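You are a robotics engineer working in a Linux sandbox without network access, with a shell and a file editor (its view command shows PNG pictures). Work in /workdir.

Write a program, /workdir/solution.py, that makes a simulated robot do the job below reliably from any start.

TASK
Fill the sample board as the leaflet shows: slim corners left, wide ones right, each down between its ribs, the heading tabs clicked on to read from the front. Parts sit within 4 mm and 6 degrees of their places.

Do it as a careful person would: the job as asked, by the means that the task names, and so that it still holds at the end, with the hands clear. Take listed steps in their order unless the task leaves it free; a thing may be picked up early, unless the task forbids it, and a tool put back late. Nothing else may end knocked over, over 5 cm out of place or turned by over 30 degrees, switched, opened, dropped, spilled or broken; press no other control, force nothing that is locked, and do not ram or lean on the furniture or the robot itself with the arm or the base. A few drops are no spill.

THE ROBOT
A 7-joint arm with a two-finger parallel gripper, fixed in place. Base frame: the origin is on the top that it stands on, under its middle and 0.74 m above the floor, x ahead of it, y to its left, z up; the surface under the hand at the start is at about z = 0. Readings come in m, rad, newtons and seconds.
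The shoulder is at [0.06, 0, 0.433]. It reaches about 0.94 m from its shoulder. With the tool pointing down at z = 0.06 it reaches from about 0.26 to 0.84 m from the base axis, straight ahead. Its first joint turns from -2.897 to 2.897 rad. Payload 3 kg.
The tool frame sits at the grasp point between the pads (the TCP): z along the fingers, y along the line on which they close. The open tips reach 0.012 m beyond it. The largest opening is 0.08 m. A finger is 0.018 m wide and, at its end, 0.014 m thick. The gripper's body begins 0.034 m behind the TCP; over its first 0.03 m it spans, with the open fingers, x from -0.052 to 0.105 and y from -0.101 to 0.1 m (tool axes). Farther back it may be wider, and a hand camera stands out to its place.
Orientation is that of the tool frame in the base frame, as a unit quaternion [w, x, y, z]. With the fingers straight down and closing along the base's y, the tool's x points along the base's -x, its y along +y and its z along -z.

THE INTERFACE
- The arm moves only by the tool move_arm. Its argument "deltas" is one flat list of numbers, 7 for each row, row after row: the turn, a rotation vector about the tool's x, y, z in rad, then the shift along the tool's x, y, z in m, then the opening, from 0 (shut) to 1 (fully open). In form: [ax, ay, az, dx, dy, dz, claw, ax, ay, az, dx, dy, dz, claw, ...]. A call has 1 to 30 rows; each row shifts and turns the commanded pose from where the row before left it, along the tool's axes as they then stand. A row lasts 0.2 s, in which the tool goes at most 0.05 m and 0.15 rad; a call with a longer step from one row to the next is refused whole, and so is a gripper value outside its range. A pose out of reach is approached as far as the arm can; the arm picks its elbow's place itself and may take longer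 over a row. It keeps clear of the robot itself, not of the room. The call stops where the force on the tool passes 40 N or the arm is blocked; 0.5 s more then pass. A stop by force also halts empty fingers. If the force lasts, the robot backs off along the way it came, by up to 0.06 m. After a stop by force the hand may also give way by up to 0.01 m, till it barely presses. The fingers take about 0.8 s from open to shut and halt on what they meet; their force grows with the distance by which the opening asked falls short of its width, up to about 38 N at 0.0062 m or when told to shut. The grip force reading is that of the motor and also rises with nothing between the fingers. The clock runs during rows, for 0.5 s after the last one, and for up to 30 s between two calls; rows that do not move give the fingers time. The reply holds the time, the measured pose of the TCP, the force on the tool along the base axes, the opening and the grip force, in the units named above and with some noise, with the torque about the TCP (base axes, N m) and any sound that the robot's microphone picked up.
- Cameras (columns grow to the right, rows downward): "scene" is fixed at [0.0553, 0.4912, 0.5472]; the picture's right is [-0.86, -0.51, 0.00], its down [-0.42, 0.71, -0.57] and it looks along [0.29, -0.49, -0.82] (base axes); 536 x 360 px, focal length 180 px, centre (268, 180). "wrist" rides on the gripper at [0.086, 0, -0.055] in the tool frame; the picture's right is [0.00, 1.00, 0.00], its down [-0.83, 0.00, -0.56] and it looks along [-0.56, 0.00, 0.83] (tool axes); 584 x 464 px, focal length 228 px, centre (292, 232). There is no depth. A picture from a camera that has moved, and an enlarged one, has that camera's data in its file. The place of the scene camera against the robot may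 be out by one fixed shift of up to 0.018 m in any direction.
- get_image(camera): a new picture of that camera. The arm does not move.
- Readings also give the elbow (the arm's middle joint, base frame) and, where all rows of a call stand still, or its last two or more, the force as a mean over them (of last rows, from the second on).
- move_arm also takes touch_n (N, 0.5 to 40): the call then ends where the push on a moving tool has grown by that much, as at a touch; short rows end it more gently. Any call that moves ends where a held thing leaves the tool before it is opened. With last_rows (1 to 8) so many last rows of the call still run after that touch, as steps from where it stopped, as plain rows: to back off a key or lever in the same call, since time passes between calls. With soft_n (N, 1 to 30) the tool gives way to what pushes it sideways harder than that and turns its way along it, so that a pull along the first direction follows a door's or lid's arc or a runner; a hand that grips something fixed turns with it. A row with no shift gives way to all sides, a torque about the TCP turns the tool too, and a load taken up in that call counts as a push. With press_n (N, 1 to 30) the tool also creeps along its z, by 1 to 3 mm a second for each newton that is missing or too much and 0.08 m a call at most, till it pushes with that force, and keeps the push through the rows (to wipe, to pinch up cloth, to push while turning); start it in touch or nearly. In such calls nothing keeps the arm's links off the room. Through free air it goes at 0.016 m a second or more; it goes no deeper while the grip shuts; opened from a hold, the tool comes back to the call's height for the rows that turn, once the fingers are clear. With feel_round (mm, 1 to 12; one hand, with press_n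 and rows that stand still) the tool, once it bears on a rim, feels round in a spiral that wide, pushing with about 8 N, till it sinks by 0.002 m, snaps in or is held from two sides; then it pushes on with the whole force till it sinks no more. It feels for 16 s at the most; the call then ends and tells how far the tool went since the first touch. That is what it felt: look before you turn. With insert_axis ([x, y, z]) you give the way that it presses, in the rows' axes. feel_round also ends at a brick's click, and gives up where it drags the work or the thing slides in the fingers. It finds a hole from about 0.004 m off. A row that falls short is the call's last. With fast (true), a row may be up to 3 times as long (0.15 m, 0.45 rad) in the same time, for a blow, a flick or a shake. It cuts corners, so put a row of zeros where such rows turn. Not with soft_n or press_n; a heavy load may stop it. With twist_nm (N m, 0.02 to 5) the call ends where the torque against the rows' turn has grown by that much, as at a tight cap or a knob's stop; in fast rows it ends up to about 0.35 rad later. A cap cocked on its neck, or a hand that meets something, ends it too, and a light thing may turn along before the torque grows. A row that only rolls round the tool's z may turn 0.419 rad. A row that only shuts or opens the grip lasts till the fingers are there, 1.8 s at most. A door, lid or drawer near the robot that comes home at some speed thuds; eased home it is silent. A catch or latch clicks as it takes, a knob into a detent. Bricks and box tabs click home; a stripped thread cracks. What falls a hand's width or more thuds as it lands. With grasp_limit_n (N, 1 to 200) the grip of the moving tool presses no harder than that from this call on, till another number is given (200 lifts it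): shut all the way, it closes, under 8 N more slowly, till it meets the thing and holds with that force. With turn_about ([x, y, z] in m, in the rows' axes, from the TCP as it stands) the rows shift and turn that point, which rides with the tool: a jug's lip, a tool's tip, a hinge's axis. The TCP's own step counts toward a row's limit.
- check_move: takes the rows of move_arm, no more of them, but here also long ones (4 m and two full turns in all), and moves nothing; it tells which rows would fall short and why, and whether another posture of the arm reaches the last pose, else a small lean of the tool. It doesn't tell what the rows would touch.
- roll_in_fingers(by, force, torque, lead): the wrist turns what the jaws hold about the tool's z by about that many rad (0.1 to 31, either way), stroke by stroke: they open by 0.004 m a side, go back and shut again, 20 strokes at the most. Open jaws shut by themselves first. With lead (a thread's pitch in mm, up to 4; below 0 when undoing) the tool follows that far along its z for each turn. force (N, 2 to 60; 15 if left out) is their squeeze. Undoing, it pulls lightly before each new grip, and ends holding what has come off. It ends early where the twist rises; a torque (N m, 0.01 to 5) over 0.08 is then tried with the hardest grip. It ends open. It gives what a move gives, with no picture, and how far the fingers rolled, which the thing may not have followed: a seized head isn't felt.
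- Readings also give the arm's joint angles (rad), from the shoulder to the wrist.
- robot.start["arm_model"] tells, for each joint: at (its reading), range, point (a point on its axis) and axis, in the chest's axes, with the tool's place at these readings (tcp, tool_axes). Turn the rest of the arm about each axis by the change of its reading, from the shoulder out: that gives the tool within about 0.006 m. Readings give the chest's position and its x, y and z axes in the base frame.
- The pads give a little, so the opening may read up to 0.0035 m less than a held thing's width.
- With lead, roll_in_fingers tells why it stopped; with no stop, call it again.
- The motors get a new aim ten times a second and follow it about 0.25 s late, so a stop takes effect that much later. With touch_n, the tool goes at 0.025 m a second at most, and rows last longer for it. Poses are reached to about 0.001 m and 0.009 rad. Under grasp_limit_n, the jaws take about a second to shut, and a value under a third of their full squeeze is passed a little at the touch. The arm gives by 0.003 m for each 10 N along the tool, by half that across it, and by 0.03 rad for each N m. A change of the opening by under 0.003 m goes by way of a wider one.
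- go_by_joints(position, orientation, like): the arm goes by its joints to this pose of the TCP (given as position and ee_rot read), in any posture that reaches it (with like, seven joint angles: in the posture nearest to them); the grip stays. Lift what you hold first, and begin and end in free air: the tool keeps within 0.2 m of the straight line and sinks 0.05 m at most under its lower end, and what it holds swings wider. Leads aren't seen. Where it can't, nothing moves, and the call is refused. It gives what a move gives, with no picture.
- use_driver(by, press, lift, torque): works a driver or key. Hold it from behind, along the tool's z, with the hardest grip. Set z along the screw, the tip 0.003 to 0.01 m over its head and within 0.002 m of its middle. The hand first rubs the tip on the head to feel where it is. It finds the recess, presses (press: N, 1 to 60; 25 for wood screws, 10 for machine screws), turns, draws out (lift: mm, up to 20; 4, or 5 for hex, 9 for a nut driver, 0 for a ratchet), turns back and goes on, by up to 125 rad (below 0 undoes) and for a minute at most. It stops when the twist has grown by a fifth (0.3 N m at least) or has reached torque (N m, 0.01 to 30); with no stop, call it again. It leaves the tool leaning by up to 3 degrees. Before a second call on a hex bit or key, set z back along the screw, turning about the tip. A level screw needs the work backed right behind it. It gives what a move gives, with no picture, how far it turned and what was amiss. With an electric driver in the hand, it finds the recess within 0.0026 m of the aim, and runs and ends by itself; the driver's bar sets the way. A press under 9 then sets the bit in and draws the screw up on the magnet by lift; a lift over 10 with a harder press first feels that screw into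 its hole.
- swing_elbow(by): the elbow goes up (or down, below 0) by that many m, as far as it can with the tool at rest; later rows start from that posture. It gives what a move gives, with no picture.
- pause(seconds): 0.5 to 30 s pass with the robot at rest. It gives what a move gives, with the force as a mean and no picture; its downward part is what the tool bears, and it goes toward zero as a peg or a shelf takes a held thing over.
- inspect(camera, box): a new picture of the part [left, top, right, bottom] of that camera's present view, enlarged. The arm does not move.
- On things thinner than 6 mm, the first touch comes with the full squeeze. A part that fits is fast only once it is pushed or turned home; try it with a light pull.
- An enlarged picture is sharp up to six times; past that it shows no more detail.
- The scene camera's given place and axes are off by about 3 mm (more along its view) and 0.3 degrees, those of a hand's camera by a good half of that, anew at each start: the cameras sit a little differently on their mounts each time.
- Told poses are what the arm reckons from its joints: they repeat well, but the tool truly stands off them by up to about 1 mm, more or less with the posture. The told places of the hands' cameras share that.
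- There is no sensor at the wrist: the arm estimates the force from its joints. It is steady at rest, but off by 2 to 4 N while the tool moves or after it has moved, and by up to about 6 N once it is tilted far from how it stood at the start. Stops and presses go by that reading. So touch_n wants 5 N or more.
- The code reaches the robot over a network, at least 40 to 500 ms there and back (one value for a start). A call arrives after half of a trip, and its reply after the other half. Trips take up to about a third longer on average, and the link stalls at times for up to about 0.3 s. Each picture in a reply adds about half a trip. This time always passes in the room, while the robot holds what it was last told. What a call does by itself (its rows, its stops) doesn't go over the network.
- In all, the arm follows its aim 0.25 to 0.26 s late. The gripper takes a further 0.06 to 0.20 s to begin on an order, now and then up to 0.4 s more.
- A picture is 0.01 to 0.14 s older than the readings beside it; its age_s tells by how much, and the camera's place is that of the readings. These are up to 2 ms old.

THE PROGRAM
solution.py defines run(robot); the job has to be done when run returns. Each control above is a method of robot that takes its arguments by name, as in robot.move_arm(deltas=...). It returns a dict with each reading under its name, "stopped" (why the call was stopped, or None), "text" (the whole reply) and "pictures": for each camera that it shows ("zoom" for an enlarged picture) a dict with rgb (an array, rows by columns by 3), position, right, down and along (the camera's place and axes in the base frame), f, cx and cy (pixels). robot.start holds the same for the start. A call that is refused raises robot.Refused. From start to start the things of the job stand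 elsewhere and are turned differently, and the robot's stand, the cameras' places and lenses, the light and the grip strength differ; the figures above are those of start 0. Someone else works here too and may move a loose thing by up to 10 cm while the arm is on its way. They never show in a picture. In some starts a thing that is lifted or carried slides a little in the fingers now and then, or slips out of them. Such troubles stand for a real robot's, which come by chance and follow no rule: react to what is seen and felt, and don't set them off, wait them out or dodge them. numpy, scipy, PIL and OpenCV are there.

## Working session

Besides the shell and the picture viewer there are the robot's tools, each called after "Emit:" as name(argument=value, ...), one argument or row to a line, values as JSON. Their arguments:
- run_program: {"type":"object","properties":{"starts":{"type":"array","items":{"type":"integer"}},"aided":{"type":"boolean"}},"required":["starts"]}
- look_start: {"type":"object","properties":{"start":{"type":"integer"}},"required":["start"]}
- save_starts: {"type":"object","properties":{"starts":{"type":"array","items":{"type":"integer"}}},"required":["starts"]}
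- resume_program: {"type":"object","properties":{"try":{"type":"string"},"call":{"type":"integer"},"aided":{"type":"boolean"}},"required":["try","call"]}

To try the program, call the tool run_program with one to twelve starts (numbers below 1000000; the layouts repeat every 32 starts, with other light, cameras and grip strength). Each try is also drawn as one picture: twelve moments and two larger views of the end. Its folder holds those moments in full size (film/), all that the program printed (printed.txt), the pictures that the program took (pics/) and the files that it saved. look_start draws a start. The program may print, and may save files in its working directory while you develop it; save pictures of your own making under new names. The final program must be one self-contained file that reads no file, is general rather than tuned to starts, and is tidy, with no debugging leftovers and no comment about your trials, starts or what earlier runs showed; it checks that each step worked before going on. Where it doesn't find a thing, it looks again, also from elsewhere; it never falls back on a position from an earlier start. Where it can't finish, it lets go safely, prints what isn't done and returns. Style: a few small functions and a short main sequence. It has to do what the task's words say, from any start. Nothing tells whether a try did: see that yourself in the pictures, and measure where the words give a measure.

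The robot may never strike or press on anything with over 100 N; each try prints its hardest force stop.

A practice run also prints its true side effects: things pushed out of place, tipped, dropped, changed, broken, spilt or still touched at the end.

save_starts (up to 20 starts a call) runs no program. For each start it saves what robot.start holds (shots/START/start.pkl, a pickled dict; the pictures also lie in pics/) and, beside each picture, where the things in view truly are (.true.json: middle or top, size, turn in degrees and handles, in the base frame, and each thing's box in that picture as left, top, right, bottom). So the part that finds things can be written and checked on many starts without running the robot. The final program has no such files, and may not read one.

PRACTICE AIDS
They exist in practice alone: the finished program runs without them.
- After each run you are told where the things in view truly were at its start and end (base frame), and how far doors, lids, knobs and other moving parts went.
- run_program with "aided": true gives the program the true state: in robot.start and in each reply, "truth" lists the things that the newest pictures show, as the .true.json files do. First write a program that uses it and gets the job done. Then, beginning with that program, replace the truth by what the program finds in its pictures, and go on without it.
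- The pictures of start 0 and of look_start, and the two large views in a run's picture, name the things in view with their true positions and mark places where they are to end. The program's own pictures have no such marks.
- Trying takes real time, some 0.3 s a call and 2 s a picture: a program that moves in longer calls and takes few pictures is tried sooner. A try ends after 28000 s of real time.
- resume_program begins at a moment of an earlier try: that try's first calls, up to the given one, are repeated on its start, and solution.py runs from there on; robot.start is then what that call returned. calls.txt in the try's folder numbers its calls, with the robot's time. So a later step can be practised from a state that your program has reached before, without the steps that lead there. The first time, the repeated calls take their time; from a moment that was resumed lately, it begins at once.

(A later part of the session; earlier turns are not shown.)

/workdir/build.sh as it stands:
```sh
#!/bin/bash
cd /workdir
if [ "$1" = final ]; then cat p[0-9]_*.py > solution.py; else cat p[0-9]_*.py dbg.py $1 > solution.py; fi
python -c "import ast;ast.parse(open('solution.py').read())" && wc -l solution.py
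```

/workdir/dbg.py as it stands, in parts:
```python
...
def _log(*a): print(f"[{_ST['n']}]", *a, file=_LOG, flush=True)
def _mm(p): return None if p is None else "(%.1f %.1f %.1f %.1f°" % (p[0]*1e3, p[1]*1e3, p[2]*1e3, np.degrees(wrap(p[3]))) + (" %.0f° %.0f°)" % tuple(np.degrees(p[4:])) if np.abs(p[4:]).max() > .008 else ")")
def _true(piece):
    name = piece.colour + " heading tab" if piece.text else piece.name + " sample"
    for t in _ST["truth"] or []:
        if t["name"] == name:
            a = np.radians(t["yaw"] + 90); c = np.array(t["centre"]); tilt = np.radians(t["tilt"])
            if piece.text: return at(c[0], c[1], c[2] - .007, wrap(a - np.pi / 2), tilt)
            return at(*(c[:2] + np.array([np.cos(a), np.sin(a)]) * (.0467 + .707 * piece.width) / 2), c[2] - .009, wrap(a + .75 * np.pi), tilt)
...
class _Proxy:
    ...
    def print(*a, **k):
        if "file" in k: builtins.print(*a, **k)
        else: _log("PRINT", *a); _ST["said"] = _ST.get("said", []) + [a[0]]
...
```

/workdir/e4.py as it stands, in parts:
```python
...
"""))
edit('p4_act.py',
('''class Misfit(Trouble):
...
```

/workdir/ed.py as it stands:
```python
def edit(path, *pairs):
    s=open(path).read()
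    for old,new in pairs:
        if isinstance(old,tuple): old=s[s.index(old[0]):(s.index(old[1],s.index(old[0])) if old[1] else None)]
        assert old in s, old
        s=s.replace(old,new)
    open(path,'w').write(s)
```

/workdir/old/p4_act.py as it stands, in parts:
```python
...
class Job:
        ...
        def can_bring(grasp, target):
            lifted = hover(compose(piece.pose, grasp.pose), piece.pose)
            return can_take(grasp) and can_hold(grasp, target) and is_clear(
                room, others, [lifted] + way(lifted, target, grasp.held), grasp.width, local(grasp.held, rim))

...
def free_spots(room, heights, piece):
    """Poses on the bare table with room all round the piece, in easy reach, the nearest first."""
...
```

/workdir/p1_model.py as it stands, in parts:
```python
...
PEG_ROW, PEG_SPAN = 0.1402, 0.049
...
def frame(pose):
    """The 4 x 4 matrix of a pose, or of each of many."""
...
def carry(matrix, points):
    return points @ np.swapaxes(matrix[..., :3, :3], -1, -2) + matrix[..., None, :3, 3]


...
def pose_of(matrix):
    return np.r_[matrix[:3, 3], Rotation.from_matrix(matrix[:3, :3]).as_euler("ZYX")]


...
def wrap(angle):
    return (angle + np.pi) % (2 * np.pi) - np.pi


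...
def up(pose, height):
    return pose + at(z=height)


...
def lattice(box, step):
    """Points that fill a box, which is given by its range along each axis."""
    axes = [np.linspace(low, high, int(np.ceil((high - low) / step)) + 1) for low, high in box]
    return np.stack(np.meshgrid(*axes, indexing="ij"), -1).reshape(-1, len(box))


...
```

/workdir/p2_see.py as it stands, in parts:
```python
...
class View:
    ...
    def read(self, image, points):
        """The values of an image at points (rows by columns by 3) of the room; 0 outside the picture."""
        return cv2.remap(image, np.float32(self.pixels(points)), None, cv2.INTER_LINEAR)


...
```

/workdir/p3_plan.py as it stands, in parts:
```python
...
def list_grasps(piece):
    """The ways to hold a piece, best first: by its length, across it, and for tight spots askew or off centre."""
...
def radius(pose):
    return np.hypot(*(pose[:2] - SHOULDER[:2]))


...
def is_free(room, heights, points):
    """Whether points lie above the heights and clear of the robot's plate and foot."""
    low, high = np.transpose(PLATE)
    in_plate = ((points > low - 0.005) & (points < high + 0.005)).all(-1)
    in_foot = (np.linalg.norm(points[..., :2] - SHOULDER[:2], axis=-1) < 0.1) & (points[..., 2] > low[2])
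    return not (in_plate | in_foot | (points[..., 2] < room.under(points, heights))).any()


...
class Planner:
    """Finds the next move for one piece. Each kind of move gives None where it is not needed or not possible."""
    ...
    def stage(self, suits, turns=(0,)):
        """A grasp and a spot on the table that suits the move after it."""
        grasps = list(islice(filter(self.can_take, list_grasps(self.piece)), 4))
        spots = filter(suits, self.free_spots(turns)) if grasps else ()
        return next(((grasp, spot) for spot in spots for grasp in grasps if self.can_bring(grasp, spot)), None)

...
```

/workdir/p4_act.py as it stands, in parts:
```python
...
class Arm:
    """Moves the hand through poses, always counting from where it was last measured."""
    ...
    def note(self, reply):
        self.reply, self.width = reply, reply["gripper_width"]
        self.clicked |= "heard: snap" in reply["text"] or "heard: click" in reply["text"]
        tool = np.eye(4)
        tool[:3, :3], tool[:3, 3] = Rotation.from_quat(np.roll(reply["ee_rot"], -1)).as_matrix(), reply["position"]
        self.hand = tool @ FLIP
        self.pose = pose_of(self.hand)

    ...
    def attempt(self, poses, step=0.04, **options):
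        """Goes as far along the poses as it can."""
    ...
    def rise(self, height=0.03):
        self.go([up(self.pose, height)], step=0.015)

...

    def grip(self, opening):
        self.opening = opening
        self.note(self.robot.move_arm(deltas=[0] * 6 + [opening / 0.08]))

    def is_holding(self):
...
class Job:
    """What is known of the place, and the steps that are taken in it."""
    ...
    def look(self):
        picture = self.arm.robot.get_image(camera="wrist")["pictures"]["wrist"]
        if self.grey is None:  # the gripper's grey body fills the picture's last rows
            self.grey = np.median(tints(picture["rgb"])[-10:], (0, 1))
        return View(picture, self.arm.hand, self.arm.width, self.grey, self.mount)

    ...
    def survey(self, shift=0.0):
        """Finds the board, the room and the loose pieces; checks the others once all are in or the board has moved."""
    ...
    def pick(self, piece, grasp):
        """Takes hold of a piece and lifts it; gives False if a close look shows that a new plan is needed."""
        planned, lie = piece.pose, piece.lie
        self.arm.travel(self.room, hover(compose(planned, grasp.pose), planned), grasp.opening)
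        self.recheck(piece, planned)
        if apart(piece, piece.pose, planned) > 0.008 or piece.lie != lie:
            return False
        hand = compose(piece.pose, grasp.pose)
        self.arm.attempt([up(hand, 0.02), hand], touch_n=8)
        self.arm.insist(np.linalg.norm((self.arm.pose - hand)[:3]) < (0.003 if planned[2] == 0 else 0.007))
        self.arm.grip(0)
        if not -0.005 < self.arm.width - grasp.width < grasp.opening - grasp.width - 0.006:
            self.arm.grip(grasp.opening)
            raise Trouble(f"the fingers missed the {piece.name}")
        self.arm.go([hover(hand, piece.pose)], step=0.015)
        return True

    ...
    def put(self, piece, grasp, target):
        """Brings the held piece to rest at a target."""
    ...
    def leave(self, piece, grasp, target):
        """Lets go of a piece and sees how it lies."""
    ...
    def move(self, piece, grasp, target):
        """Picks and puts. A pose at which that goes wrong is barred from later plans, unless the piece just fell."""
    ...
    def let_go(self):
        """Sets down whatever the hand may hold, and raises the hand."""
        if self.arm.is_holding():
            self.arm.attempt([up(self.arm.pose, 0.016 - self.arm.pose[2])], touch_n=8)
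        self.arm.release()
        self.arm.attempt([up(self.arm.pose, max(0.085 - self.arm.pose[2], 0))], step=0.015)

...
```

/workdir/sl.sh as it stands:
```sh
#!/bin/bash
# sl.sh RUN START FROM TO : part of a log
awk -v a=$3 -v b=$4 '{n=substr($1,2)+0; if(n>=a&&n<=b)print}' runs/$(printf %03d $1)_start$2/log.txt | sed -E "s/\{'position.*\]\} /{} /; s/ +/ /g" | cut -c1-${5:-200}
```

Emit:
resume_program(
  try="040_start119",
  call=140,
  aided=true,
)

```text
start 119: the program ran to its end; ended at 196 s after 24 calls; force stops 0; side effects: sb slim black is still touched; picture: runs/043_start119/film.png
truly, at the start (base frame, m): sample board middle [0.298, 0.241, 0.011], turned -88.0 degrees; slim black corner sample middle [0.198, 0.001, 0.009], turned -81.0 degrees; slim white corner sample middle [0.362, 0.485, 0.009], turned -88.0 degrees; slim gold corner sample middle [0.353, -0.178, 0.009], turned -96.0 degrees; slim brown corner sample middle [0.286, 0.615, 0.009], turned -67.0 degrees; slim red corner sample middle [0.442, 0.483, 0.009], turned -87.0 degrees; medium black corner sample middle [0.249, -0.162, 0.009], turned -119.0 degrees; medium white corner sample middle [0.278, 0.484, 0.009], turned -82.0 degrees; medium gold corner sample middle [0.445, 0.641, 0.009], turned -85.0 degrees; medium brown corner sample middle [0.441, -0.016, 0.009], turned -89.0 degrees; medium red corner sample middle [0.371, -0.013, 0.009], turned -94.0 degrees; wide black corner sample middle [0.45, -0.156, 0.009], turned -91.0 degrees; wide white corner sample middle [0.369, 0.608, 0.009], turned -92.0 degrees; wide gold corner sample middle [0.519, -0.035, 0.009], turned -77.0 degrees; wide brown corner sample middle [0.532, 0.645, 0.009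], turned -81.0 degrees; wide red corner sample middle [0.509, 0.484, 0.009], turned -89.0 degrees
truly, at the end (base frame, m): sample board middle [0.298, 0.241, 0.011], turned -88.0 degrees; slim black corner sample middle [0.221, -0.009, 0.009], turned -90.0 degrees; slim white corner sample middle [0.329, 0.35, 0.023], turned -88.0 degrees; slim gold corner sample middle [0.279, 0.348, 0.023], turned -87.0 degrees; slim brown corner sample middle [0.227, 0.347, 0.023], turned -88.0 degrees; slim red corner sample middle [0.176, 0.344, 0.023], turned -88.0 degrees; medium black corner sample middle [0.249, -0.162, 0.009], turned -119.0 degrees; medium white corner sample middle [0.278, 0.484, 0.009], turned -82.0 degrees; medium gold corner sample middle [0.445, 0.641, 0.009], turned -85.0 degrees; medium brown corner sample middle [0.441, -0.016, 0.009], turned -89.0 degrees; medium red corner sample middle [0.371, -0.013, 0.009], turned -94.0 degrees; wide black corner sample middle [0.45, -0.156, 0.009], turned -91.0 degrees; wide white corner sample middle [0.369, 0.608, 0.009], turned -92.0 degrees; wide gold corner sample middle [0.519, -0.035, 0.009], turned -77.0 degrees; wide brown corner sample middle [0.532, 0.645, 0.009], turned -81.0 degrees; wide red corner sample middle [0.509, 0.484, 0.009], turned -89.0 degrees
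0 prints; last:
```

```bash
cd /workdir && cat runs/043_start119/log.txt | cut -c1-200; grep -n "def fingers" -A8 p*.py
```

```text
[1]   move_arm 1  [195.7, -50.4, 18.2] w56.2 F [-3.0, 0.0, 0.0] q4 2.77 side 138 t184  
[2] PEEK 56 ([0.199, 0.0, 0.009], -81.0, 0) 0.0
[3]   move_arm 1  [195.6, -50.4, 18.2] w48.2 F [-3.0, 0.0, 0.0] q4 2.77 side 138 t185  
[4] PEEK 48 ([0.201, -0.003, 0.009], -77.0, 0) 0.0
[5]   move_arm 1  [195.6, -50.4, 18.1] w44.2 F [-2.0, 1.0, 0.0] q4 2.77 side 138 t186  
[6] PEEK 44 ([0.201, -0.003, 0.009], -76.0, 0) 0.0
[7]   move_arm 1  [195.7, -50.4, 18.1] w40.2 F [-3.0, 0.0, 0.0] q4 2.77 side 138 t187  
[8] PEEK 40 ([0.201, -0.004, 0.009], -75.0, 0) 0.0
[9]   move_arm 1  [195.7, -50.4, 18.0] w36.2 F [-3.0, 1.0, 0.0] q4 2.77 side 138 t188  
[10] PEEK 36 ([0.202, -0.006, 0.009], -74.0, 0) 0.1
[11]   move_arm 1  [195.6, -50.4, 18.0] w32.2 F [-3.0, 1.0, 0.0] q4 2.77 side 138 t189  
[12] PEEK 32 ([0.203, -0.007, 0.009], -72.0, 0) 0.1
[13]   move_arm 1  [195.6, -50.4, 17.9] w28.2 F [-3.0, 1.0, 0.0] q4 2.77 side 138 t190  
[14] PEEK 28 ([0.204, -0.008, 0.009], -71.0, 0) 0.0
[15]   move_arm 1  [195.7, -50.4, 17.9] w24.2 F [-3.0, 1.0, -0.0] q4 2.77 side 138 t191  
[16] PEEK 24 ([0.204, -0.009, 0.009], -71.0, 0) 0.0
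[17]   move_arm 1  [195.6, -50.4, 18.5] w20.2 F [-3.0, 1.0, -1.0] q4 2.77 side 138 t192  
[18] PEEK 20 ([0.207, -0.008, 0.009], -74.0, 0) 0.8
[19]   move_arm 1  [195.5, -50.4, 18.3] w15.8 F [-2.0, 2.0, -2.0] q4 2.77 side 140 t194  
[20] PEEK 16 ([0.22, -0.009, 0.009], -89.0, 0) 0.0
[21]   move_arm 1  [195.7, -50.6, 18.4] w14.0 F [-2.0, 1.0, -2.0] q4 2.77 side 140 t195  
[22] PEEK 12 ([0.221, -0.009, 0.009], -89.0, 0) 11.0
[23]   move_arm 1  [195.6, -50.6, 18.4] w13.2 F [-2.0, 2.0, -1.0] q4 2.77 side 140 t196  
[24] PEEK 0 ([0.221, -0.009, 0.009], -90.0, 0) 34.6
[24] cpu 0.17619731299999997 MB 96
p1_model.py:161:def fingers(opening):
p1_model.py-162-    """Boxes round the tips and the shanks of both fingers."""
p1_model.py-163-    gap = opening / 2
p1_model.py-164-    return [box for s in (1, -1) for box in (
p1_model.py-165-        ((-0.009, 0.009), sorted((s * gap, s * (gap + 0.014))), (-0.012, 0.007)),
p1_model.py-166-        ((-0.011, 0.011), sorted((s * (gap + 0.003), s * (gap + 0.028))), (0.012, 0.04)))]
p1_model.py-167-
p1_model.py-168-
```

```bash
cd /workdir && cat > t72.py <<'EOF'
import re,glob,collections
for f in sorted(glob.glob('runs/03[1-9]*/log.txt')+glob.glob('runs/040*/log.txt')):
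    L=open(f).read().split('\n'); ch=''
    for i,l in enumerate(L):
        if 'CHOOSE' in l and 'NO WAY' not in l: ch=l
        if 'passed its limit' in l:
            prev=[x for x in L[max(0,i-3):i] if 'move_arm' in x or 'go_by' in x][-1:]
            s=lambda x: re.sub(r' q4.*','',re.sub(r' +',' ',x)).replace('move_arm ','').replace('.0,',',').replace('.0]',']')
            print(f[5:-8].replace('start',''), s(l), '| prev', s(prev[0]) if prev else '', '|', re.sub(r' at \(.*?\)','',ch[ch.find('CHOOSE')+7:])[:75])
EOF
python3 t72.py
```

```text
031_56 [96] 4 {'press_n': 10} [275.1, 406.3, 31.7] w65.2 F [-1, -1, -0] | prev [95] 8 {'touch_n': 8} [275.4, 406.3, 35] w65.2 F [-2, -2, 0] | slim gold corner up grasp (33.0 6.0 18.0 -90.0°) w 0.066 to goal
032_62 [318] 20 {'press_n': 8} [204.9, 131.6, 51.2] w0.0 F [-1, -1, 2] | prev [317] 4 {'press_n': 8} [215.2, 131, 50.9] w0.0 F [1, 0, 8] | stroke wide red corner (214.3 130.6 50.9 -1.8° 32° 0°) (180.8 132.4 45.9 -1
033_63 [122] 1 [404.9, 162.6, 31.2] w76.2 F [0, -3, -1] | prev [121] 8 {'touch_n': 8} [405.3, 162.7, 32] w65.1 F [0, 0, 2] | slim white corner up grasp (33.0 6.0 18.0 -90.0°) w 0.066 to goal
033_74 [515] 16 {'press_n': 8} [183.7, 161.3, 51.3] w8.7 F [-3, 0, -2] | prev [514] 4 {'press_n': 8} [199.1, 160.8, 50.6] w0.0 F [-2, 0, 11] | stroke wide red corner (199.3 161.2 52.9 3.7° 32° 0°) (174.6 163.3 45.9 4.3
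033_85 [707] 4 {'press_n': 8} [294, 179, 47.8] w0.0 F [1, 3, -1] | prev [706] 4 {'press_n': 8} [295, 178.8, 44.7] w0.0 F [1, 2, 7] | stroke wide gold corner (293.9 178.8 40.9 -6.1° 17° 0°) (290.2 178.4 45.1 -
036_45 [335] 4 {'press_n': 10} [197.2, 136.6, 51.5] w0.9 F [1, 3, 0] | prev [334] 4 {'press_n': 10} [196.8, 134.6, 50.5] w0.0 F [-2, -3, 8] | stroke wide red corner (230.6 133.9 50.9 -1.0° 32° 0°) (196.6 135.5 45.9 -1
036_51 [440] 1 [294.4, 145, 31.5] w74.4 F [-1, 2, 0] | prev [439] 8 {'touch_n': 8} [294.7, 144.1, 32.3] w65.1 F [1, -1, 2] | wide gold corner up grasp (33.0 11.0 18.0 -90.0°) w 0.066 to goal
036_52 [296] 24 {'press_n': 8} [250.4, 28.3, 51.2] w0.0 F [-0, 0, 0] | prev [295] 4 {'press_n': 8} [265.1, 27.5, 49.2] w0.0 F [4, -2, 7] | stroke wide red corner (262.9 28.5 50.9 -28.9° 32° 0°) (222.5 26.9 45.9 -28
040_103 [210] 1 [277.6, 349.3, 31.7] w74.1 F [1, -1, 3] | prev [209] 8 {'touch_n': 8} [277.1, 350.3, 32] w65.1 F [-0, 2, 3] | medium brown corner up grasp (33.0 8.5 18.0 -90.0°) w 0.066 to goal
040_103 [268] 30 {'press_n': 8} [206.2, 90.2, 32.3] w0.0 F [0, -1, -0] | prev [267] 4 {'press_n': 8} [201.9, 90.4, 32.1] w0.0 F [-0, 0, 8] | stroke medium black corner (201.7 90.3 31.9 -5.8° 32° 0°) (281.2 99.4 31.9 
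040_103 [270] 30 {'press_n': 8} [207.4, 90.1, 32.3] w0.0 F [1, -0, 0] | prev [269] 4 {'press_n': 8} [203.6, 90.2, 32.2] w0.0 F [-0, -1, 8] | stroke medium black corner (201.7 90.3 31.9 -5.8° 32° 0°) (281.2 99.4 31.9 
040_119 [141] 1 [197.6, -49.2, 20.5] w11.2 F [-0, -0, 4] | prev [140] 2 {'touch_n': 8} [195.8, -50.3, 18.1] w68.2 F [-2, 1, 0] | slim black corner up grasp (-10.1 60.9 17.8 -118.6° 46° 0°) w 0.012 to (350
040_119 [344] 1 {'touch_n': 8} [192.8, 127.6, 45.4] w0.0 F [-2, 1, 0] | prev [343] 4 {'press_n': 8} [192, 128.2, 45.2] w0.0 F [-4, -1, 8] | stroke wide red corner (192.2 128.3 45.1 2.0° 17° 0°) (192.2 128.3 45.1 2.0
```

```bash
cd /workdir && for i in 1 2 3 4; do cp p${i}_*.py old/$(basename p${i}_*.py .py)_k.py; done; python3 - <<'EOF'
from ed import edit
edit('p4_act.py',
("""    def grip(self, opening):
        self.opening = opening
        self.note(self.robot.move_arm(deltas=[0] * 6 + [opening / 0.08]))
""","""    def grip(self, *openings):
        self.opening = openings[-1]
        self.note(self.robot.move_arm(deltas=np.outer(openings, [0] * 6 + [1 / 0.08]).ravel().tolist()))

    def shut(self, width):
        \"\"\"Shuts the fingers on a thing of this width, in small steps: it then comes into line without a jolt.\"\"\"
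        self.grip(*np.arange(self.opening - 0.004, width - 0.003, -0.004), 0)
"""),
("""        self.arm.grip(0)
        if not -0.005""","""        self.arm.shut(grasp.width)
        if not -0.005"""),
("""        self.arm.grip(0)
        if abs(self.arm.width - PEG_SPAN)""","""        self.arm.shut(PEG_SPAN)
        if abs(self.arm.width - PEG_SPAN)"""))
EOF
python3 -c "print(0.08*(1/0.08))"
cat > x_grip.py <<'EOF'
def _run(robot):
    arm = Arm(robot); arm.opening = .068
    def peek(tag):
        out = robot.get_image(camera="wrist"); t = [t for t in out["truth"] if "slim black" in t["name"]]
        _log("PEEK", tag, t and (t[0]["centre"], t[0]["yaw"], t[0]["tilt"]), arm.reply["grip_force"])
    arm.shut(.012); peek("shut"); arm.rise(.042); peek("up")
EOF
./build.sh x_grip.py
```

```text
1.0
1397 solution.py
```

Emit:
resume_program(
  try="040_start119",
  call=140,
  aided=true,
)

```text
start 119: the program ran to its end; ended at 189 s after 4 calls; force stops 1, the hardest at 82 N; side effects: sb slim black is still touched; picture: runs/044_start119/film.png
truly, at the start (base frame, m): sample board middle [0.298, 0.241, 0.011], turned -88.0 degrees; slim black corner sample middle [0.198, 0.001, 0.009], turned -81.0 degrees; slim white corner sample middle [0.362, 0.485, 0.009], turned -88.0 degrees; slim gold corner sample middle [0.353, -0.178, 0.009], turned -96.0 degrees; slim brown corner sample middle [0.286, 0.615, 0.009], turned -67.0 degrees; slim red corner sample middle [0.442, 0.483, 0.009], turned -87.0 degrees; medium black corner sample middle [0.249, -0.162, 0.009], turned -119.0 degrees; medium white corner sample middle [0.278, 0.484, 0.009], turned -82.0 degrees; medium gold corner sample middle [0.445, 0.641, 0.009], turned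 -85.0 degrees; medium brown corner sample middle [0.441, -0.016, 0.009], turned -89.0 degrees; medium red corner sample middle [0.371, -0.013, 0.009], turned -94.0 degrees; wide black corner sample middle [0.45, -0.156, 0.009], turned -91.0 degrees; wide white corner sample middle [0.369, 0.608, 0.009], turned -92.0 degrees; wide gold corner sample middle [0.519, -0.035, 0.009], turned -77.0 degrees; wide brown corner sample middle [0.532, 0.645, 0.009], turned -81.0 degrees; wide red corner sample middle [0.509, 0.484, 0.009], turned -89.0 degrees
truly, at the end (base frame, m): sample board middle [0.298, 0.241, 0.011], turned -88.0 degrees; slim black corner sample middle [0.236, -0.015, 0.051], turned -108.0 degrees; slim white corner sample middle [0.329, 0.35, 0.023], turned -88.0 degrees; slim gold corner sample middle [0.279, 0.348, 0.023], turned -87.0 degrees; slim brown corner sample middle [0.227, 0.347, 0.023], turned -88.0 degrees; slim red corner sample middle [0.176, 0.344, 0.023], turned -88.0 degrees; medium black corner sample middle [0.249, -0.162, 0.009], turned -119.0 degrees; medium white corner sample middle [0.278, 0.484, 0.009], turned -82.0 degrees; medium gold corner sample middle [0.445, 0.641, 0.009], turned -85.0 degrees; medium brown corner sample middle [0.441, -0.016, 0.009], turned -89.0 degrees; medium red corner sample middle [0.371, -0.013, 0.009], turned -94.0 degrees; wide black corner sample middle [0.45, -0.156, 0.009], turned -91.0 degrees; wide white corner sample middle [0.369, 0.608, 0.009], turned -92.0 degrees; wide gold corner sample middle [0.519, -0.035, 0.009], turned -77.0 degrees; wide brown corner sample middle [0.532, 0.645, 0.009], turned -81.0 degrees; wide red corner sample middle [0.509, 0.484, 0.009], turned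 -89.0 degrees
0 prints; last:
```

```bash
cd /workdir && cat runs/044_start119/log.txt | cut -c1-200
```

```text
[1]   move_arm 15  [201.5, -49.2, 19.7] w11.2 F [-2.0, -0.0, -1.0] q4 2.77 side 133 t188 stopped in row 15: the force on the tool passed its limit at 82 N (the readings are from after the stop) 
[2] PEEK shut ([0.237, -0.016, 0.009], -108.0, 1) 37.6
[3]   move_arm 3  [201.3, -48.6, 61.6] w11.2 F [-2.0, 0.0, -2.0] q4 2.85 side 112 t189  
[4] PEEK up ([0.236, -0.015, 0.051], -108.0, 1) 37.8
[4] cpu 0.03943168600000002 MB 96
```

```bash
cd /workdir && cp old/p4_act_k.py p4_act.py && python3 - <<'EOF'
from ed import edit
edit('p4_act.py',
("""    def grip(self, opening):
        self.opening = opening
        self.note(self.robot.move_arm(deltas=[0] * 6 + [opening / 0.08]))
""","""    def grip(self, *openings, **options):
        self.opening = openings[-1]
        rows = np.c_[np.zeros((len(openings), 6)), np.divide(openings, 0.08)]
        self.note(self.robot.move_arm(deltas=rows.ravel().tolist(), **options))

    def coax(self, width):
        \"\"\"Takes a piece that lies askew: a full squeeze would wedge it against the table, so that comes in the air.\"\"\"
        self.grip(*np.arange(self.opening - 0.004, width - 0.003, -0.004), 0, grasp_limit_n=7)
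        self.attempt([up(self.pose, 0.008)])
        self.grip(0, grasp_limit_n=200)
"""),
("""        self.arm.grip(0)
        if not -0.005""","""        if np.allclose(grasp.pose, grasp.held):
            self.arm.grip(0)
        else:
            self.arm.coax(grasp.width)
        if not -0.005"""))
EOF
cat > x_skew.py <<'EOF'
def _run(robot):
    job = Job(robot); arm = job.arm; job.survey()
    rng = np.random.default_rng(1); coax = Arm.coax
    for piece in (job.pieces[4], job.pieces[16], job.pieces[12]):
        pl = Planner(job.room, job.pieces, piece, arm.pose, [])
        spots = [s for s in pl.free_spots((0,)) if .33 < radius(s) < .45]
        def roomy(s):
            pts = carry(frame(s), (pl.rim[:, None] + lattice(((-.05, .05), (-.05, .05), (0, 0)), .025)).reshape(-1, 3))
            return is_free(job.room, pl.others, pts)
        home = next((s for s in spots if roomy(s)), piece.pose)
        _log("HOME", piece.name, _mm(home))
        for k in range(20):
            try:
                if piece.pose is None: job.survey()
                if piece.lie != "up": _log("RES upset", piece.lie); break
                pl = Planner(job.room, job.pieces, piece, arm.pose, [])
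                gs = [g for g in list_grasps(piece) if not np.allclose(g.pose, g.held) and g.pose[4] > .5 and abs(wrap(g.pose[3] - g.held[3])) > .3]
                g = next(gs[i] for i in rng.permutation(len(gs)) if pl.can_bring(gs[i], home))
                old = k % 3 == 2; stops = []
                Arm.coax = (lambda s, w: s.grip(0)) if old else coax
                note = Arm.note
                def n2(s, r): note(s, r); r["stopped"] and "limit" in r["stopped"] and stops.append(r["stopped"].split(" at ")[-1][:5])
                Arm.note = n2
                try:
                    if job.pick(piece, g):
                        job.look(); T = _true(piece); E = pose_of(arm.hand @ np.linalg.inv(frame(g.held)))
                        _log("RES", "old" if old else "new", piece.name, "skew %.0f pitch %.0f open %.0f w %.1f" % (np.degrees(wrap(g.pose[3] - g.held[3])), np.degrees(g.pose[4]), g.opening * 1e3, arm.width * 1e3), None if T is None else _mm(T - E), stops)
                        job.put(piece, g, home); job.leave(piece, g, home)
                finally: Arm.note = note
            except Trouble as t:
                _log("RES trouble", t, stops); job.let_go(); piece.pose = None
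EOF
./build.sh x_skew.py
```

```text
1428 solution.py
```

Emit:
run_program(
  starts=[119],
  aided=true,
)

```text
start 119: the program ran to its end; ended at 48 s after 43 calls; force stops 0; side effects: none; picture: runs/045_start119/film.png
truly, at the start (base frame, m): sample board middle [0.298, 0.241, 0.011], turned -88.0 degrees; slim black corner sample middle [0.198, 0.001, 0.009], turned -81.0 degrees; slim white corner sample middle [0.362, 0.485, 0.009], turned -88.0 degrees; slim gold corner sample middle [0.353, -0.178, 0.009], turned -96.0 degrees; slim brown corner sample middle [0.286, 0.615, 0.009], turned -67.0 degrees; slim red corner sample middle [0.442, 0.483, 0.009], turned -87.0 degrees; medium black corner sample middle [0.249, -0.162, 0.009], turned -119.0 degrees; medium white corner sample middle [0.278, 0.484, 0.009], turned -82.0 degrees; medium gold corner sample middle [0.445, 0.641, 0.009], turned -85.0 degrees; medium brown corner sample middle [0.441, -0.016, 0.009], turned -89.0 degrees; medium red corner sample middle [0.371, -0.013, 0.009], turned -94.0 degrees; wide black corner sample middle [0.45, -0.156, 0.009], turned -91.0 degrees; wide white corner sample middle [0.369, 0.608, 0.009], turned -92.0 degrees; wide gold corner sample middle [0.519, -0.035, 0.009], turned -77.0 degrees; wide brown corner sample middle [0.532, 0.645, 0.009], turned -81.0 degrees; wide red corner sample middle [0.509, 0.484, 0.009], turned -89.0 degrees
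truly, at the end (base frame, m): sample board middle [0.298, 0.241, 0.011], turned -88.0 degrees; slim black corner sample middle [0.198, 0.001, 0.009], turned -81.0 degrees; slim white corner sample middle [0.362, 0.485, 0.009], turned -88.0 degrees; slim gold corner sample middle [0.353, -0.178, 0.009], turned -96.0 degrees; slim brown corner sample middle [0.286, 0.615, 0.009], turned -67.0 degrees; slim red corner sample middle [0.442, 0.483, 0.009], turned -87.0 degrees; medium black corner sample middle [0.249, -0.162, 0.009], turned -119.0 degrees; medium white corner sample middle [0.278, 0.484, 0.009], turned -82.0 degrees; medium gold corner sample middle [0.445, 0.641, 0.009], turned -85.0 degrees; medium brown corner sample middle [0.441, -0.016, 0.009], turned -89.0 degrees; medium red corner sample middle [0.371, -0.013, 0.009], turned -94.0 degrees; wide black corner sample middle [0.45, -0.156, 0.009], turned -91.0 degrees; wide white corner sample middle [0.369, 0.608, 0.009], turned -92.0 degrees; wide gold corner sample middle [0.519, -0.035, 0.009], turned -77.0 degrees; wide brown corner sample middle [0.532, 0.645, 0.009], turned -81.0 degrees; wide red corner sample middle [0.509, 0.484, 0.009], turned -89.0 degrees
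1 prints; last: Traceback (most recent call last):
  File "solution.py", line 1392, in run
    try: _run(_Proxy(robot))
         ~~~~^^^^^^^^^^^^^^^
  File "solution.py", line 1415, in _run
    g = next(gs[i] for i in rng.permutation(len(gs)) if pl.can_bring(gs[i], home))
StopIteration
```

```bash
cd /workdir && grep -E "RES|HOME|Error|limit at" runs/045_start119/log.txt | sed 's/ corner//' | cut -c1-170
```

```text
[43] HOME slim black (225.7 5.3 0.0 143.5°)
```

```bash
cd /workdir && python3 - <<'EOF'
from ed import edit
edit('x_skew.py',
("spots = [s for s in pl.free_spots((0,)) if .33 < radius(s) < .45]","spots = [s for s in pl.free_spots((0, 1.57, -1.57, 3.14)) if .33 < radius(s)]"),
("((-.05, .05), (-.05, .05), (0, 0)), .025","((-.03, .03), (-.03, .03), (0, 0)), .03"),
("        for k in range(20):","        p0 = pl.stage(lambda s: True)\n        if piece is job.pieces[4]: job.move(piece, *p0)\n        for k in range(20):"),
("g = next(gs[i] for i in rng.permutation(len(gs)) if pl.can_bring(gs[i], home))","g = next((gs[i] for i in rng.permutation(len(gs)) if pl.can_bring(gs[i], home)), None)\n                if g is None: _log('RES none'); break"))
EOF
./build.sh x_skew.py
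```

```text
1431 solution.py
```

Emit:
run_program(
  starts=[119],
  aided=true,
)

```text
start 119: the program ran to its end; ended at 183 s after 132 calls; force stops 0; side effects: none; picture: runs/046_start119/film.png
truly, at the start (base frame, m): sample board middle [0.298, 0.241, 0.011], turned -88.0 degrees; slim black corner sample middle [0.198, 0.001, 0.009], turned -81.0 degrees; slim white corner sample middle [0.362, 0.485, 0.009], turned -88.0 degrees; slim gold corner sample middle [0.353, -0.178, 0.009], turned -96.0 degrees; slim brown corner sample middle [0.286, 0.615, 0.009], turned -67.0 degrees; slim red corner sample middle [0.442, 0.483, 0.009], turned -87.0 degrees; medium black corner sample middle [0.249, -0.162, 0.009], turned -119.0 degrees; medium white corner sample middle [0.278, 0.484, 0.009], turned -82.0 degrees; medium gold corner sample middle [0.445, 0.641, 0.009], turned -85.0 degrees; medium brown corner sample middle [0.441, -0.016, 0.009], turned -89.0 degrees; medium red corner sample middle [0.371, -0.013, 0.009], turned -94.0 degrees; wide black corner sample middle [0.45, -0.156, 0.009], turned -91.0 degrees; wide white corner sample middle [0.369, 0.608, 0.009], turned -92.0 degrees; wide gold corner sample middle [0.519, -0.035, 0.009], turned -77.0 degrees; wide brown corner sample middle [0.532, 0.645, 0.009], turned -81.0 degrees; wide red corner sample middle [0.509, 0.484, 0.009], turned -89.0 degrees
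truly, at the end (base frame, m): sample board middle [0.298, 0.241, 0.011], turned -88.0 degrees; slim black corner sample middle [0.083, 0.337, 0.008], turned -86.0 degrees; slim white corner sample middle [0.362, 0.485, 0.009], turned -88.0 degrees; slim gold corner sample middle [0.353, -0.178, 0.009], turned -96.0 degrees; slim brown corner sample middle [0.286, 0.615, 0.009], turned -67.0 degrees; slim red corner sample middle [0.442, 0.483, 0.009], turned -87.0 degrees; medium black corner sample middle [0.249, -0.162, 0.009], turned -119.0 degrees; medium white corner sample middle [0.278, 0.484, 0.009], turned -82.0 degrees; medium gold corner sample middle [0.445, 0.641, 0.009], turned -85.0 degrees; medium brown corner sample middle [0.441, -0.016, 0.009], turned -89.0 degrees; medium red corner sample middle [0.371, -0.013, 0.009], turned -94.0 degrees; wide black corner sample middle [0.45, -0.156, 0.009], turned -91.0 degrees; wide white corner sample middle [0.369, 0.608, 0.009], turned -92.0 degrees; wide gold corner sample middle [0.564, -0.022, 0.009], turned -53.0 degrees; wide brown corner sample middle [0.532, 0.645, 0.009], turned -81.0 degrees; wide red corner sample middle [0.509, 0.484, 0.009], turned -89.0 degrees
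0 prints; last:
```

```bash
cd /workdir && grep -E "RES|HOME|Error|limit at" runs/046_start119/log.txt | sed 's/ corner//' | cut -c1-170
```

```text
[42] HOME slim black (525.0 -175.0 0.0 -43.0°)
[69] RES none
[69] HOME medium tab (500.0 275.0 0.0 -87.9°)
[69] RES none
[69] HOME wide gold (550.0 -75.0 0.0 137.1°)
[83] RES trouble stopped in row 3: the held thing left the tool []
[132] RES none
```

```bash
cd /workdir && cat > x_skew.py <<'EOF'
def _run(robot):
    job = Job(robot); arm = job.arm; job.survey()
    rng = np.random.default_rng(1); coax = Arm.coax; k = 0
    for rnd in range(4):
        for piece in job.pieces:
            stops = []
            try:
                if piece.pose is None: job.survey()
                if piece.pose is None or piece.lie != "up": _log("RES upset", piece.name, piece.lie); continue
                pl = Planner(job.room, job.pieces, piece, arm.pose, []); home = piece.pose
                gs = [g for g in list_grasps(piece) if g.pose[4] > .5 and abs(wrap(g.pose[3] - g.held[3])) > .3]
                g = next((gs[i] for i in rng.permutation(len(gs))[:150] if pl.can_bring(gs[i], home)), None)
                if g is None: continue
                k += 1; old = k % 3 == 2
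                Arm.coax = (lambda s, w: s.grip(0)) if old else coax
                note = Arm.note
                def n2(s, r): note(s, r); r["stopped"] and "limit" in r["stopped"] and stops.append(r["stopped"].split(" at ")[-1][:5])
                Arm.note = n2
                try:
                    if job.pick(piece, g):
                        job.look(); T = _true(piece); E = pose_of(arm.hand @ np.linalg.inv(frame(g.held)))
                        _log("RES", "old" if old else "new", piece.name, "skew %.0f pitch %.0f open %.0f w %.1f" % (np.degrees(wrap(g.pose[3] - g.held[3])), np.degrees(g.pose[4]), g.opening * 1e3, arm.width * 1e3), None if T is None else _mm(T - E), stops)
                        job.put(piece, g, home); job.leave(piece, g, home)
                finally: Arm.note = note
            except Trouble as t:
                _log("RES trouble", t, stops); job.let_go(); piece.pose = None
EOF
./build.sh x_skew.py
```

```text
1423 solution.py
```

Emit:
run_program(
  starts=[119],
  aided=true,
)

```text
start 119: the program ran to its end; ended at 1005 s after 755 calls; force stops 0; side effects: none; picture: runs/047_start119/film.png
truly, at the start (base frame, m): sample board middle [0.298, 0.241, 0.011], turned -88.0 degrees; slim black corner sample middle [0.198, 0.001, 0.009], turned -81.0 degrees; slim white corner sample middle [0.362, 0.485, 0.009], turned -88.0 degrees; slim gold corner sample middle [0.353, -0.178, 0.009], turned -96.0 degrees; slim brown corner sample middle [0.286, 0.615, 0.009], turned -67.0 degrees; slim red corner sample middle [0.442, 0.483, 0.009], turned -87.0 degrees; medium black corner sample middle [0.249, -0.162, 0.009], turned -119.0 degrees; medium white corner sample middle [0.278, 0.484,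 0.009], turned -82.0 degrees; medium gold corner sample middle [0.445, 0.641, 0.009], turned -85.0 degrees; medium brown corner sample middle [0.441, -0.016, 0.009], turned -89.0 degrees; medium red corner sample middle [0.371, -0.013, 0.009], turned -94.0 degrees; wide black corner sample middle [0.45, -0.156, 0.009], turned -91.0 degrees; wide white corner sample middle [0.369, 0.608, 0.009], turned -92.0 degrees; wide gold corner sample middle [0.519, -0.035, 0.009], turned -77.0 degrees; wide brown corner sample middle [0.532, 0.645, 0.009], turned -81.0 degrees; wide red corner sample middle [0.509, 0.484, 0.009], turned -89.0 degrees
truly, at the end (base frame, m): sample board middle [0.298, 0.241, 0.011], turned -88.0 degrees; slim black corner sample middle [0.198, 0.001, 0.009], turned -81.0 degrees; slim white corner sample middle [0.362, 0.48, 0.009], turned -88.0 degrees; slim gold corner sample middle [0.353, -0.178, 0.009], turned -96.0 degrees; slim brown corner sample middle [0.295, 0.631, 0.009], turned -67.0 degrees; slim red corner sample middle [0.439, 0.483, 0.009], turned -87.0 degrees; medium black corner sample middle [0.249, -0.162, 0.009], turned -119.0 degrees; medium white corner sample middle [0.292, 0.468, 0.009], turned -83.0 degrees; medium gold corner sample middle [0.468, 0.632, 0.009], turned -53.0 degrees; medium brown corner sample middle [0.438, -0.016, 0.009], turned -88.0 degrees; medium red corner sample middle [0.383, -0.028, 0.009], turned -91.0 degrees; wide black corner sample middle [0.45, -0.156, 0.009], turned -91.0 degrees; wide white corner sample middle [0.425, 0.606, 0.015], turned -100.0 degrees; wide gold corner sample middle [0.519, -0.035, 0.009], turned -77.0 degrees; wide brown corner sample middle [0.618, 0.64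, 0.009], turned -101.0 degrees; wide red corner sample middle [0.511, 0.482, 0.009], turned -89.0 degrees
0 prints; last:
```

```bash
cd /workdir && grep -E "RES|HOME|Error|limit at" runs/047_start119/log.txt | sed 's/ corner//; s/RES //; s/skew //; s/pitch //; s/open //; s/ \[\]$//' | cut -c1-130
```

```text
[56] new slim red -29 32 37 w 11.2 (-0.3 0.4 -0.5 0.3°)
[73] old slim brown -29 32 37 w 11.2 (2.4 -2.9 -0.2 -0.0° 1° 0°)
[94] new slim white 29 32 37 w 11.2 (-0.5 -1.3 -1.1 0.4° 1° -0°)
[115] new medium red 29 32 42 w 16.4 (3.6 -0.4 0.1 0.9° 1° 0°)
[132] old medium brown -29 32 42 w 16.4 (-0.4 0.7 -1.2 -0.3°)
[153] trouble the fingers missed the medium gold
[165] new medium white -29 40 74 w 16.4 (2.7 -7.5 -1.5 -0.2°)
[183] trouble the fingers missed the wide brown
[196] new wide white -29 40 48 w 20.8 (14.2 3.8 -0.2 -0.2°)
[215] new slim brown -40 32 44 w 11.0 (4.6 3.0 -0.0 0.4°)
[237] old slim white 29 32 37 w 11.2 (4.0 -0.3 1.0 0.7° 1° 0°)
[258] new medium red -29 32 42 w 16.4 (1.7 -3.0 0.4 0.6°)
[279] new medium brown 29 32 74 w 16.4 (0.1 0.6 -0.4 0.7°)
[347] old medium white 29 46 42 w 16.0 (9.2 -0.1 -0.6 0.8° 1° -0°)
[368] new wide brown -29 32 48 w 21.2 (10.6 2.4 -0.5 1.3°)
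[390] new wide white 29 32 48 w 21.2 (1.6 4.5 -0.1 0.1°)
[409] old slim red -29 32 37 w 11.2 (0.3 0.3 -0.5 -0.7° 1° -0°)
[430] new slim brown 29 32 69 w 11.2 (0.1 5.0 -1.1 -0.3°)
[451] new wide brown 29 32 80 w 21.2 (0.1 0.6 -1.3 0.2°)
[473] trouble the fingers missed the wide white
[490] new wide tab -29 40 46 w 19.4 None
[517] new slim red -29 40 37 w 11.2 (-1.0 2.5 -0.2 0.1°)
[535] old slim brown -40 32 44 w 11.0 (9.7 4.3 -0.1 -1.3° 1° -0°)
[557] new slim white 29 32 37 w 11.2 (0.0 0.8 -0.5 0.1°)
[578] new medium red -29 32 74 w 16.4 (4.6 -11.0 -0.0 1.4°)
[597] old medium white -29 40 74 w 16.0 (0.9 -5.7 -1.0 -2.3° 1° -0°)
[618] new wide red -29 32 80 w 21.2 (1.1 -2.8 -1.3 0.1°)
[642] new wide brown 29 32 80 w 21.2 (4.3 8.5 -1.1 0.5°)
[717] old wide white -29 32 48 w 21.2 (8.5 -0.3 0.2 -1.4°)
[743] new wide tab -29 40 46 w 19.6 None
```

```bash
cd /workdir && for n in 153 183 473; do ./sl.sh 47 119 $((n-5)) $n 190; echo; done
```

```text
[148] refit medium gold corner pic 26 score 0.96 moved (-1.7 -0.5 0.0 0.0°) err (-2.3 -0.8 0.0 -0.8°) true-goal None
[149] move_arm 2 {'touch_n': 8} [427.3, 588.9, 17.3] w80.0 F [-1.0, -0.0, 1.0] q4 1.60 side 88 t196 
[150] move_arm 17 {'grasp_limit_n': 7} [427.3, 588.7, 17.3] w0.0 F [-1.0, -0.0, 0.0] q4 1.59 side 86 t202 
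[151] move_arm 1 [427.2, 588.2, 25.2] w0.0 F [-1.0, 1.0, -1.0] q4 1.61 side 86 t202 
[152] move_arm 1 {'grasp_limit_n': 200} [427.3, 588.3, 25.3] w0.0 F [-1.0, 1.0, -1.0] q4 1.61 side 86 t203 
[153] move_arm 1 [427.3, 588.3, 25.2] w80.0 F [-1.0, 0.0, -1.0] q4 1.61 side 86 t205 
[153] RES trouble the fingers missed the medium gold corner []

[178] go_by_joints 0 [484.0, 590.5, 67.8] w80.0 F [-2.0, 0.0, 1.0] q4 1.64 side 85 t239 
[179] go_by_joints 0 [521.4, 593.7, 59.2] w80.0 F [-2.0, -0.0, 0.0] q4 1.50 side 64 t240 
[180] refit wide brown corner pic 30 score 0.90 moved (-0.5 1.0 0.0 2.3°) err (-1.1 -0.9 0.0 0.1°) true-goal None
[181] move_arm 2 {'touch_n': 8} [523.8, 593.7, 18.9] w80.0 F [-2.0, -0.0, 1.0] q4 1.40 side 55 t243 
[182] move_arm 1 [523.6, 593.8, 18.9] w0.0 F [-1.0, -0.0, 1.0] q4 1.40 side 57 t244 
[183] move_arm 1 [523.6, 593.8, 18.8] w79.6 F [-2.0, -0.0, 1.0] q4 1.40 side 57 t246 
[183] RES trouble the fingers missed the wide brown corner []

[468] go_by_joints 0 [362.4, 574.1, 76.6] w80.0 F [0.0, -0.0, -0.0] q4 1.92 side 132 t623 
[469] go_by_joints 0 [362.1, 573.6, 60.3] w80.0 F [0.0, -2.0, 2.0] q4 1.90 side 134 t624 
[470] refit wide white corner pic 74 score 0.95 moved (-1.2 0.2 0.0 0.3°) err (-2.1 -0.3 0.0 0.6°) true-goal None
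[471] move_arm 2 {'touch_n': 8} [362.0, 573.6, 17.4] w80.0 F [-0.0, -1.0, 2.0] q4 1.82 side 139 t626 
[472] move_arm 1 [361.6, 573.3, 17.5] w0.0 F [1.0, -2.0, 0.0] q4 1.83 side 138 t628 
[473] move_arm 1 [361.6, 573.4, 17.5] w79.8 F [0.0, -2.0, 0.0] q4 1.82 side 138 t629 
[473] RES trouble the fingers missed the wide white corner []
```

```bash
cd /workdir && sed -i 's/arm.shut(.012)/arm.coax(.012)/' x_grip.py && ./build.sh x_grip.py
```

```text
1403 solution.py
```

Emit:
resume_program(
  try="040_start119",
  call=140,
  aided=true,
)

```text
start 119: the program ran to its end; ended at 192 s after 6 calls; force stops 0; side effects: sb slim black is still touched; picture: runs/048_start119/film.png
truly, at the start (base frame, m): sample board middle [0.298, 0.241, 0.011], turned -88.0 degrees; slim black corner sample middle [0.198, 0.001, 0.009], turned -81.0 degrees; slim white corner sample middle [0.362, 0.485, 0.009], turned -88.0 degrees; slim gold corner sample middle [0.353, -0.178, 0.009], turned -96.0 degrees; slim brown corner sample middle [0.286, 0.615, 0.009], turned -67.0 degrees; slim red corner sample middle [0.442, 0.483, 0.009], turned -87.0 degrees; medium black corner sample middle [0.249, -0.162, 0.009], turned -119.0 degrees; medium white corner sample middle [0.278, 0.484, 0.009], turned -82.0 degrees; medium gold corner sample middle [0.445, 0.641, 0.009], turned -85.0 degrees; medium brown corner sample middle [0.441, -0.016, 0.009], turned -89.0 degrees; medium red corner sample middle [0.371, -0.013, 0.009], turned -94.0 degrees; wide black corner sample middle [0.45, -0.156, 0.009], turned -91.0 degrees; wide white corner sample middle [0.369, 0.608, 0.009], turned -92.0 degrees; wide gold corner sample middle [0.519, -0.035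, 0.009], turned -77.0 degrees; wide brown corner sample middle [0.532, 0.645, 0.009], turned -81.0 degrees; wide red corner sample middle [0.509, 0.484, 0.009], turned -89.0 degrees
truly, at the end (base frame, m): sample board middle [0.298, 0.241, 0.011], turned -88.0 degrees; slim black corner sample middle [0.221, -0.009, 0.058], turned -90.0 degrees; slim white corner sample middle [0.329, 0.35, 0.023], turned -88.0 degrees; slim gold corner sample middle [0.279, 0.348, 0.023], turned -87.0 degrees; slim brown corner sample middle [0.227, 0.347, 0.023], turned -88.0 degrees; slim red corner sample middle [0.176, 0.344, 0.023], turned -88.0 degrees; medium black corner sample middle [0.249, -0.162, 0.009], turned -119.0 degrees; medium white corner sample middle [0.278, 0.484, 0.009], turned -82.0 degrees; medium gold corner sample middle [0.445, 0.641, 0.009], turned -85.0 degrees; medium brown corner sample middle [0.441, -0.016, 0.009], turned -89.0 degrees; medium red corner sample middle [0.371, -0.013, 0.009], turned -94.0 degrees; wide black corner sample middle [0.45, -0.156, 0.009], turned -91.0 degrees; wide white corner sample middle [0.369, 0.608, 0.009], turned -92.0 degrees; wide gold corner sample middle [0.519, -0.035, 0.009], turned -77.0 degrees; wide brown corner sample middle [0.532, 0.645, 0.009], turned -81.0 degrees; wide red corner sample middle [0.509, 0.484, 0.009], turned -89.0 degrees
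0 prints; last:
```

```bash
cd /workdir && cat runs/048_start119/log.txt | cut -c1-200; ./sl.sh 40 106 368 378 220; grep -n "missed" -B6 runs/040_start98/log.txt | cut -c1-200
```

```text
[1]   move_arm 15 {'grasp_limit_n': 7} [195.8, -50.3, 18.4] w14.6 F [-2.0, 0.0, -0.0] q4 2.77 side 139 t188  
[2]   move_arm 1  [195.6, -50.2, 26.0] w14.6 F [-2.0, 1.0, -3.0] q4 2.79 side 136 t189  
[3]   move_arm 1 {'grasp_limit_n': 200} [195.7, -50.4, 26.8] w13.4 F [-2.0, 1.0, -2.0] q4 2.79 side 136 t190  
[4] PEEK shut ([0.221, -0.009, 0.017], -90.0, 1) 32.3
[5]   move_arm 3  [195.8, -50.2, 68.7] w13.2 F [-1.0, 0.0, -3.0] q4 2.87 side 115 t192  
[6] PEEK up ([0.221, -0.009, 0.058], -90.0, 1) 32.3
[6] cpu 0.04884567999999995 MB 97
[368] go_by_joints 0 [326.3, 421.5, 75.8] w78.5 F [-3.0, 4.0, -2.0] q4 2.08 side -74 t491 
[369] go_by_joints 0 [355.4, 491.1, 76.3] w78.5 F [-3.0, 3.0, -2.0] q4 1.86 side -83 t493 
[370] go_by_joints 0 [380.9, 562.9, 76.0] w78.5 F [-2.0, 3.0, -1.0] q4 1.64 side -87 t494 
[371] go_by_joints 0 [403.6, 636.0, 75.7] w78.5 F [-2.0, 3.0, -1.0] q4 1.39 side -81 t495 
[372] go_by_joints 0 [436.5, 654.7, 69.2] w78.5 F [-2.0, 3.0, -1.0] q4 1.17 side -78 t496 
[373] go_by_joints 0 [470.3, 673.9, 62.7] w78.5 F [-3.0, 4.0, -2.0] q4 0.83 side -62 t498 
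[374] refit wide brown corner pic 48 score 0.98 moved (1.5 2.2 0.0 0.6°) err (0.1 0.6 0.0 -0.1°) true-goal None
[375] move_arm 2 {'touch_n': 8} [471.9, 675.0, 29.6] w78.5 F [-2.0, 4.0, -1.0] q4 0.44 side -44 t500 out of reach, approached as far as the arm can: row 2 (row 2: joint 2 at its end (1 is at the shoulder); short by 0.009
[375] PRINT Trying again: the arm fell short.
[376] move_arm 4 [472.1, 673.6, 84.5] w78.5 F [-2.0, 4.0, -2.0] q4 0.89 side -65 t501 
[377] go_by_joints 0 [437.9, 654.3, 84.1] w78.5 F [-2.0, 4.0, -1.0] q4 1.20 side -80 t503 
[378] go_by_joints 0 [403.7, 635.5, 84.5] w78.5 F [-2.0, 3.0, -3.0] q4 1.41 side -86 t504 
109-[109]   go_by_joints 0  [346.3, -88.0, 69.4] w79.2 F [-0.0, -1.0, 1.0] q4 2.78 side 82 t154  
110-[110]   go_by_joints 0  [289.6, -109.5, 62.5] w79.2 F [-2.0, -2.0, 0.0] q4 2.90 side 116 t156  
111-[111] refit slim gold corner pic 19 score 0.96 moved (0.8 -0.5 0.0 -0.9°) err (-0.0 0.3 0.0 -0.2°) true-goal None
112-[112]   move_arm 2 {'touch_n': 8} [290.6, -110.4, 19.4] w79.2 F [-2.0, -1.0, 2.0] q4 2.81 side 124 t158  
113-[113]   move_arm 1  [290.5, -110.4, 19.4] w0.0 F [-2.0, -1.0, 2.0] q4 2.81 side 123 t160  
114-[114]   move_arm 1  [290.6, -110.4, 19.3] w78.7 F [-2.0, -1.0, 2.0] q4 2.81 side 123 t161  
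115:[114] PRINT Trying again: the fingers missed the slim gold corner.
```

```bash
cd /workdir && grep -h -H "leant" runs/03[1-9]*/log.txt runs/04*/log.txt | grep -v ALERT | sed -E 's/runs\///; s/\/log.txt//; s/ +/ /g' | cut -c1-330
```

```text
036_start52:[436] move_arm 8 {'touch_n': 8} [469.8, 138.5, 39.5] w67.4 F [1.0, 0.0, 1.0] q4 1.98 side -21 t593 stopped in row 6: the force on the tool changed by as much as was asked the wrist leant on something, up to 6 N
036_start52:[437] move_arm 4 {'press_n': 10} [470.2, 139.0, 39.4] w67.4 F [0.0, -1.0, 10.0] q4 1.98 side -21 t594 the wrist leant on something, up to 6 N
036_start52:[438] move_arm 4 {'press_n': 10} [471.5, 139.0, 39.6] w67.4 F [-4.0, -0.0, 10.0] q4 1.97 side -21 t596 the wrist leant on something, up to 5 N
036_start52:[439] move_arm 4 {'press_n': 10} [471.5, 139.2, 39.6] w67.4 F [-1.0, -3.0, 10.0] q4 1.97 side -21 t597 the wrist leant on something, up to 5 N
036_start52:[444] move_arm 4 {'press_n': 10} [472.7, 138.3, 39.3] w67.4 F [-3.0, -0.0, 11.0] q4 1.96 side -20 t604 the wrist leant on something, up to 5 N
039_start84:[462] move_arm 9 {'touch_n': 8} [467.4, 139.6, 32.3] w67.5 F [2.0, 2.0, -2.0] q4 1.98 side -22 t611 stopped in row 9: the force on the tool changed by as much as was asked the wrist leant on something, up to 8 N heard: snap
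```

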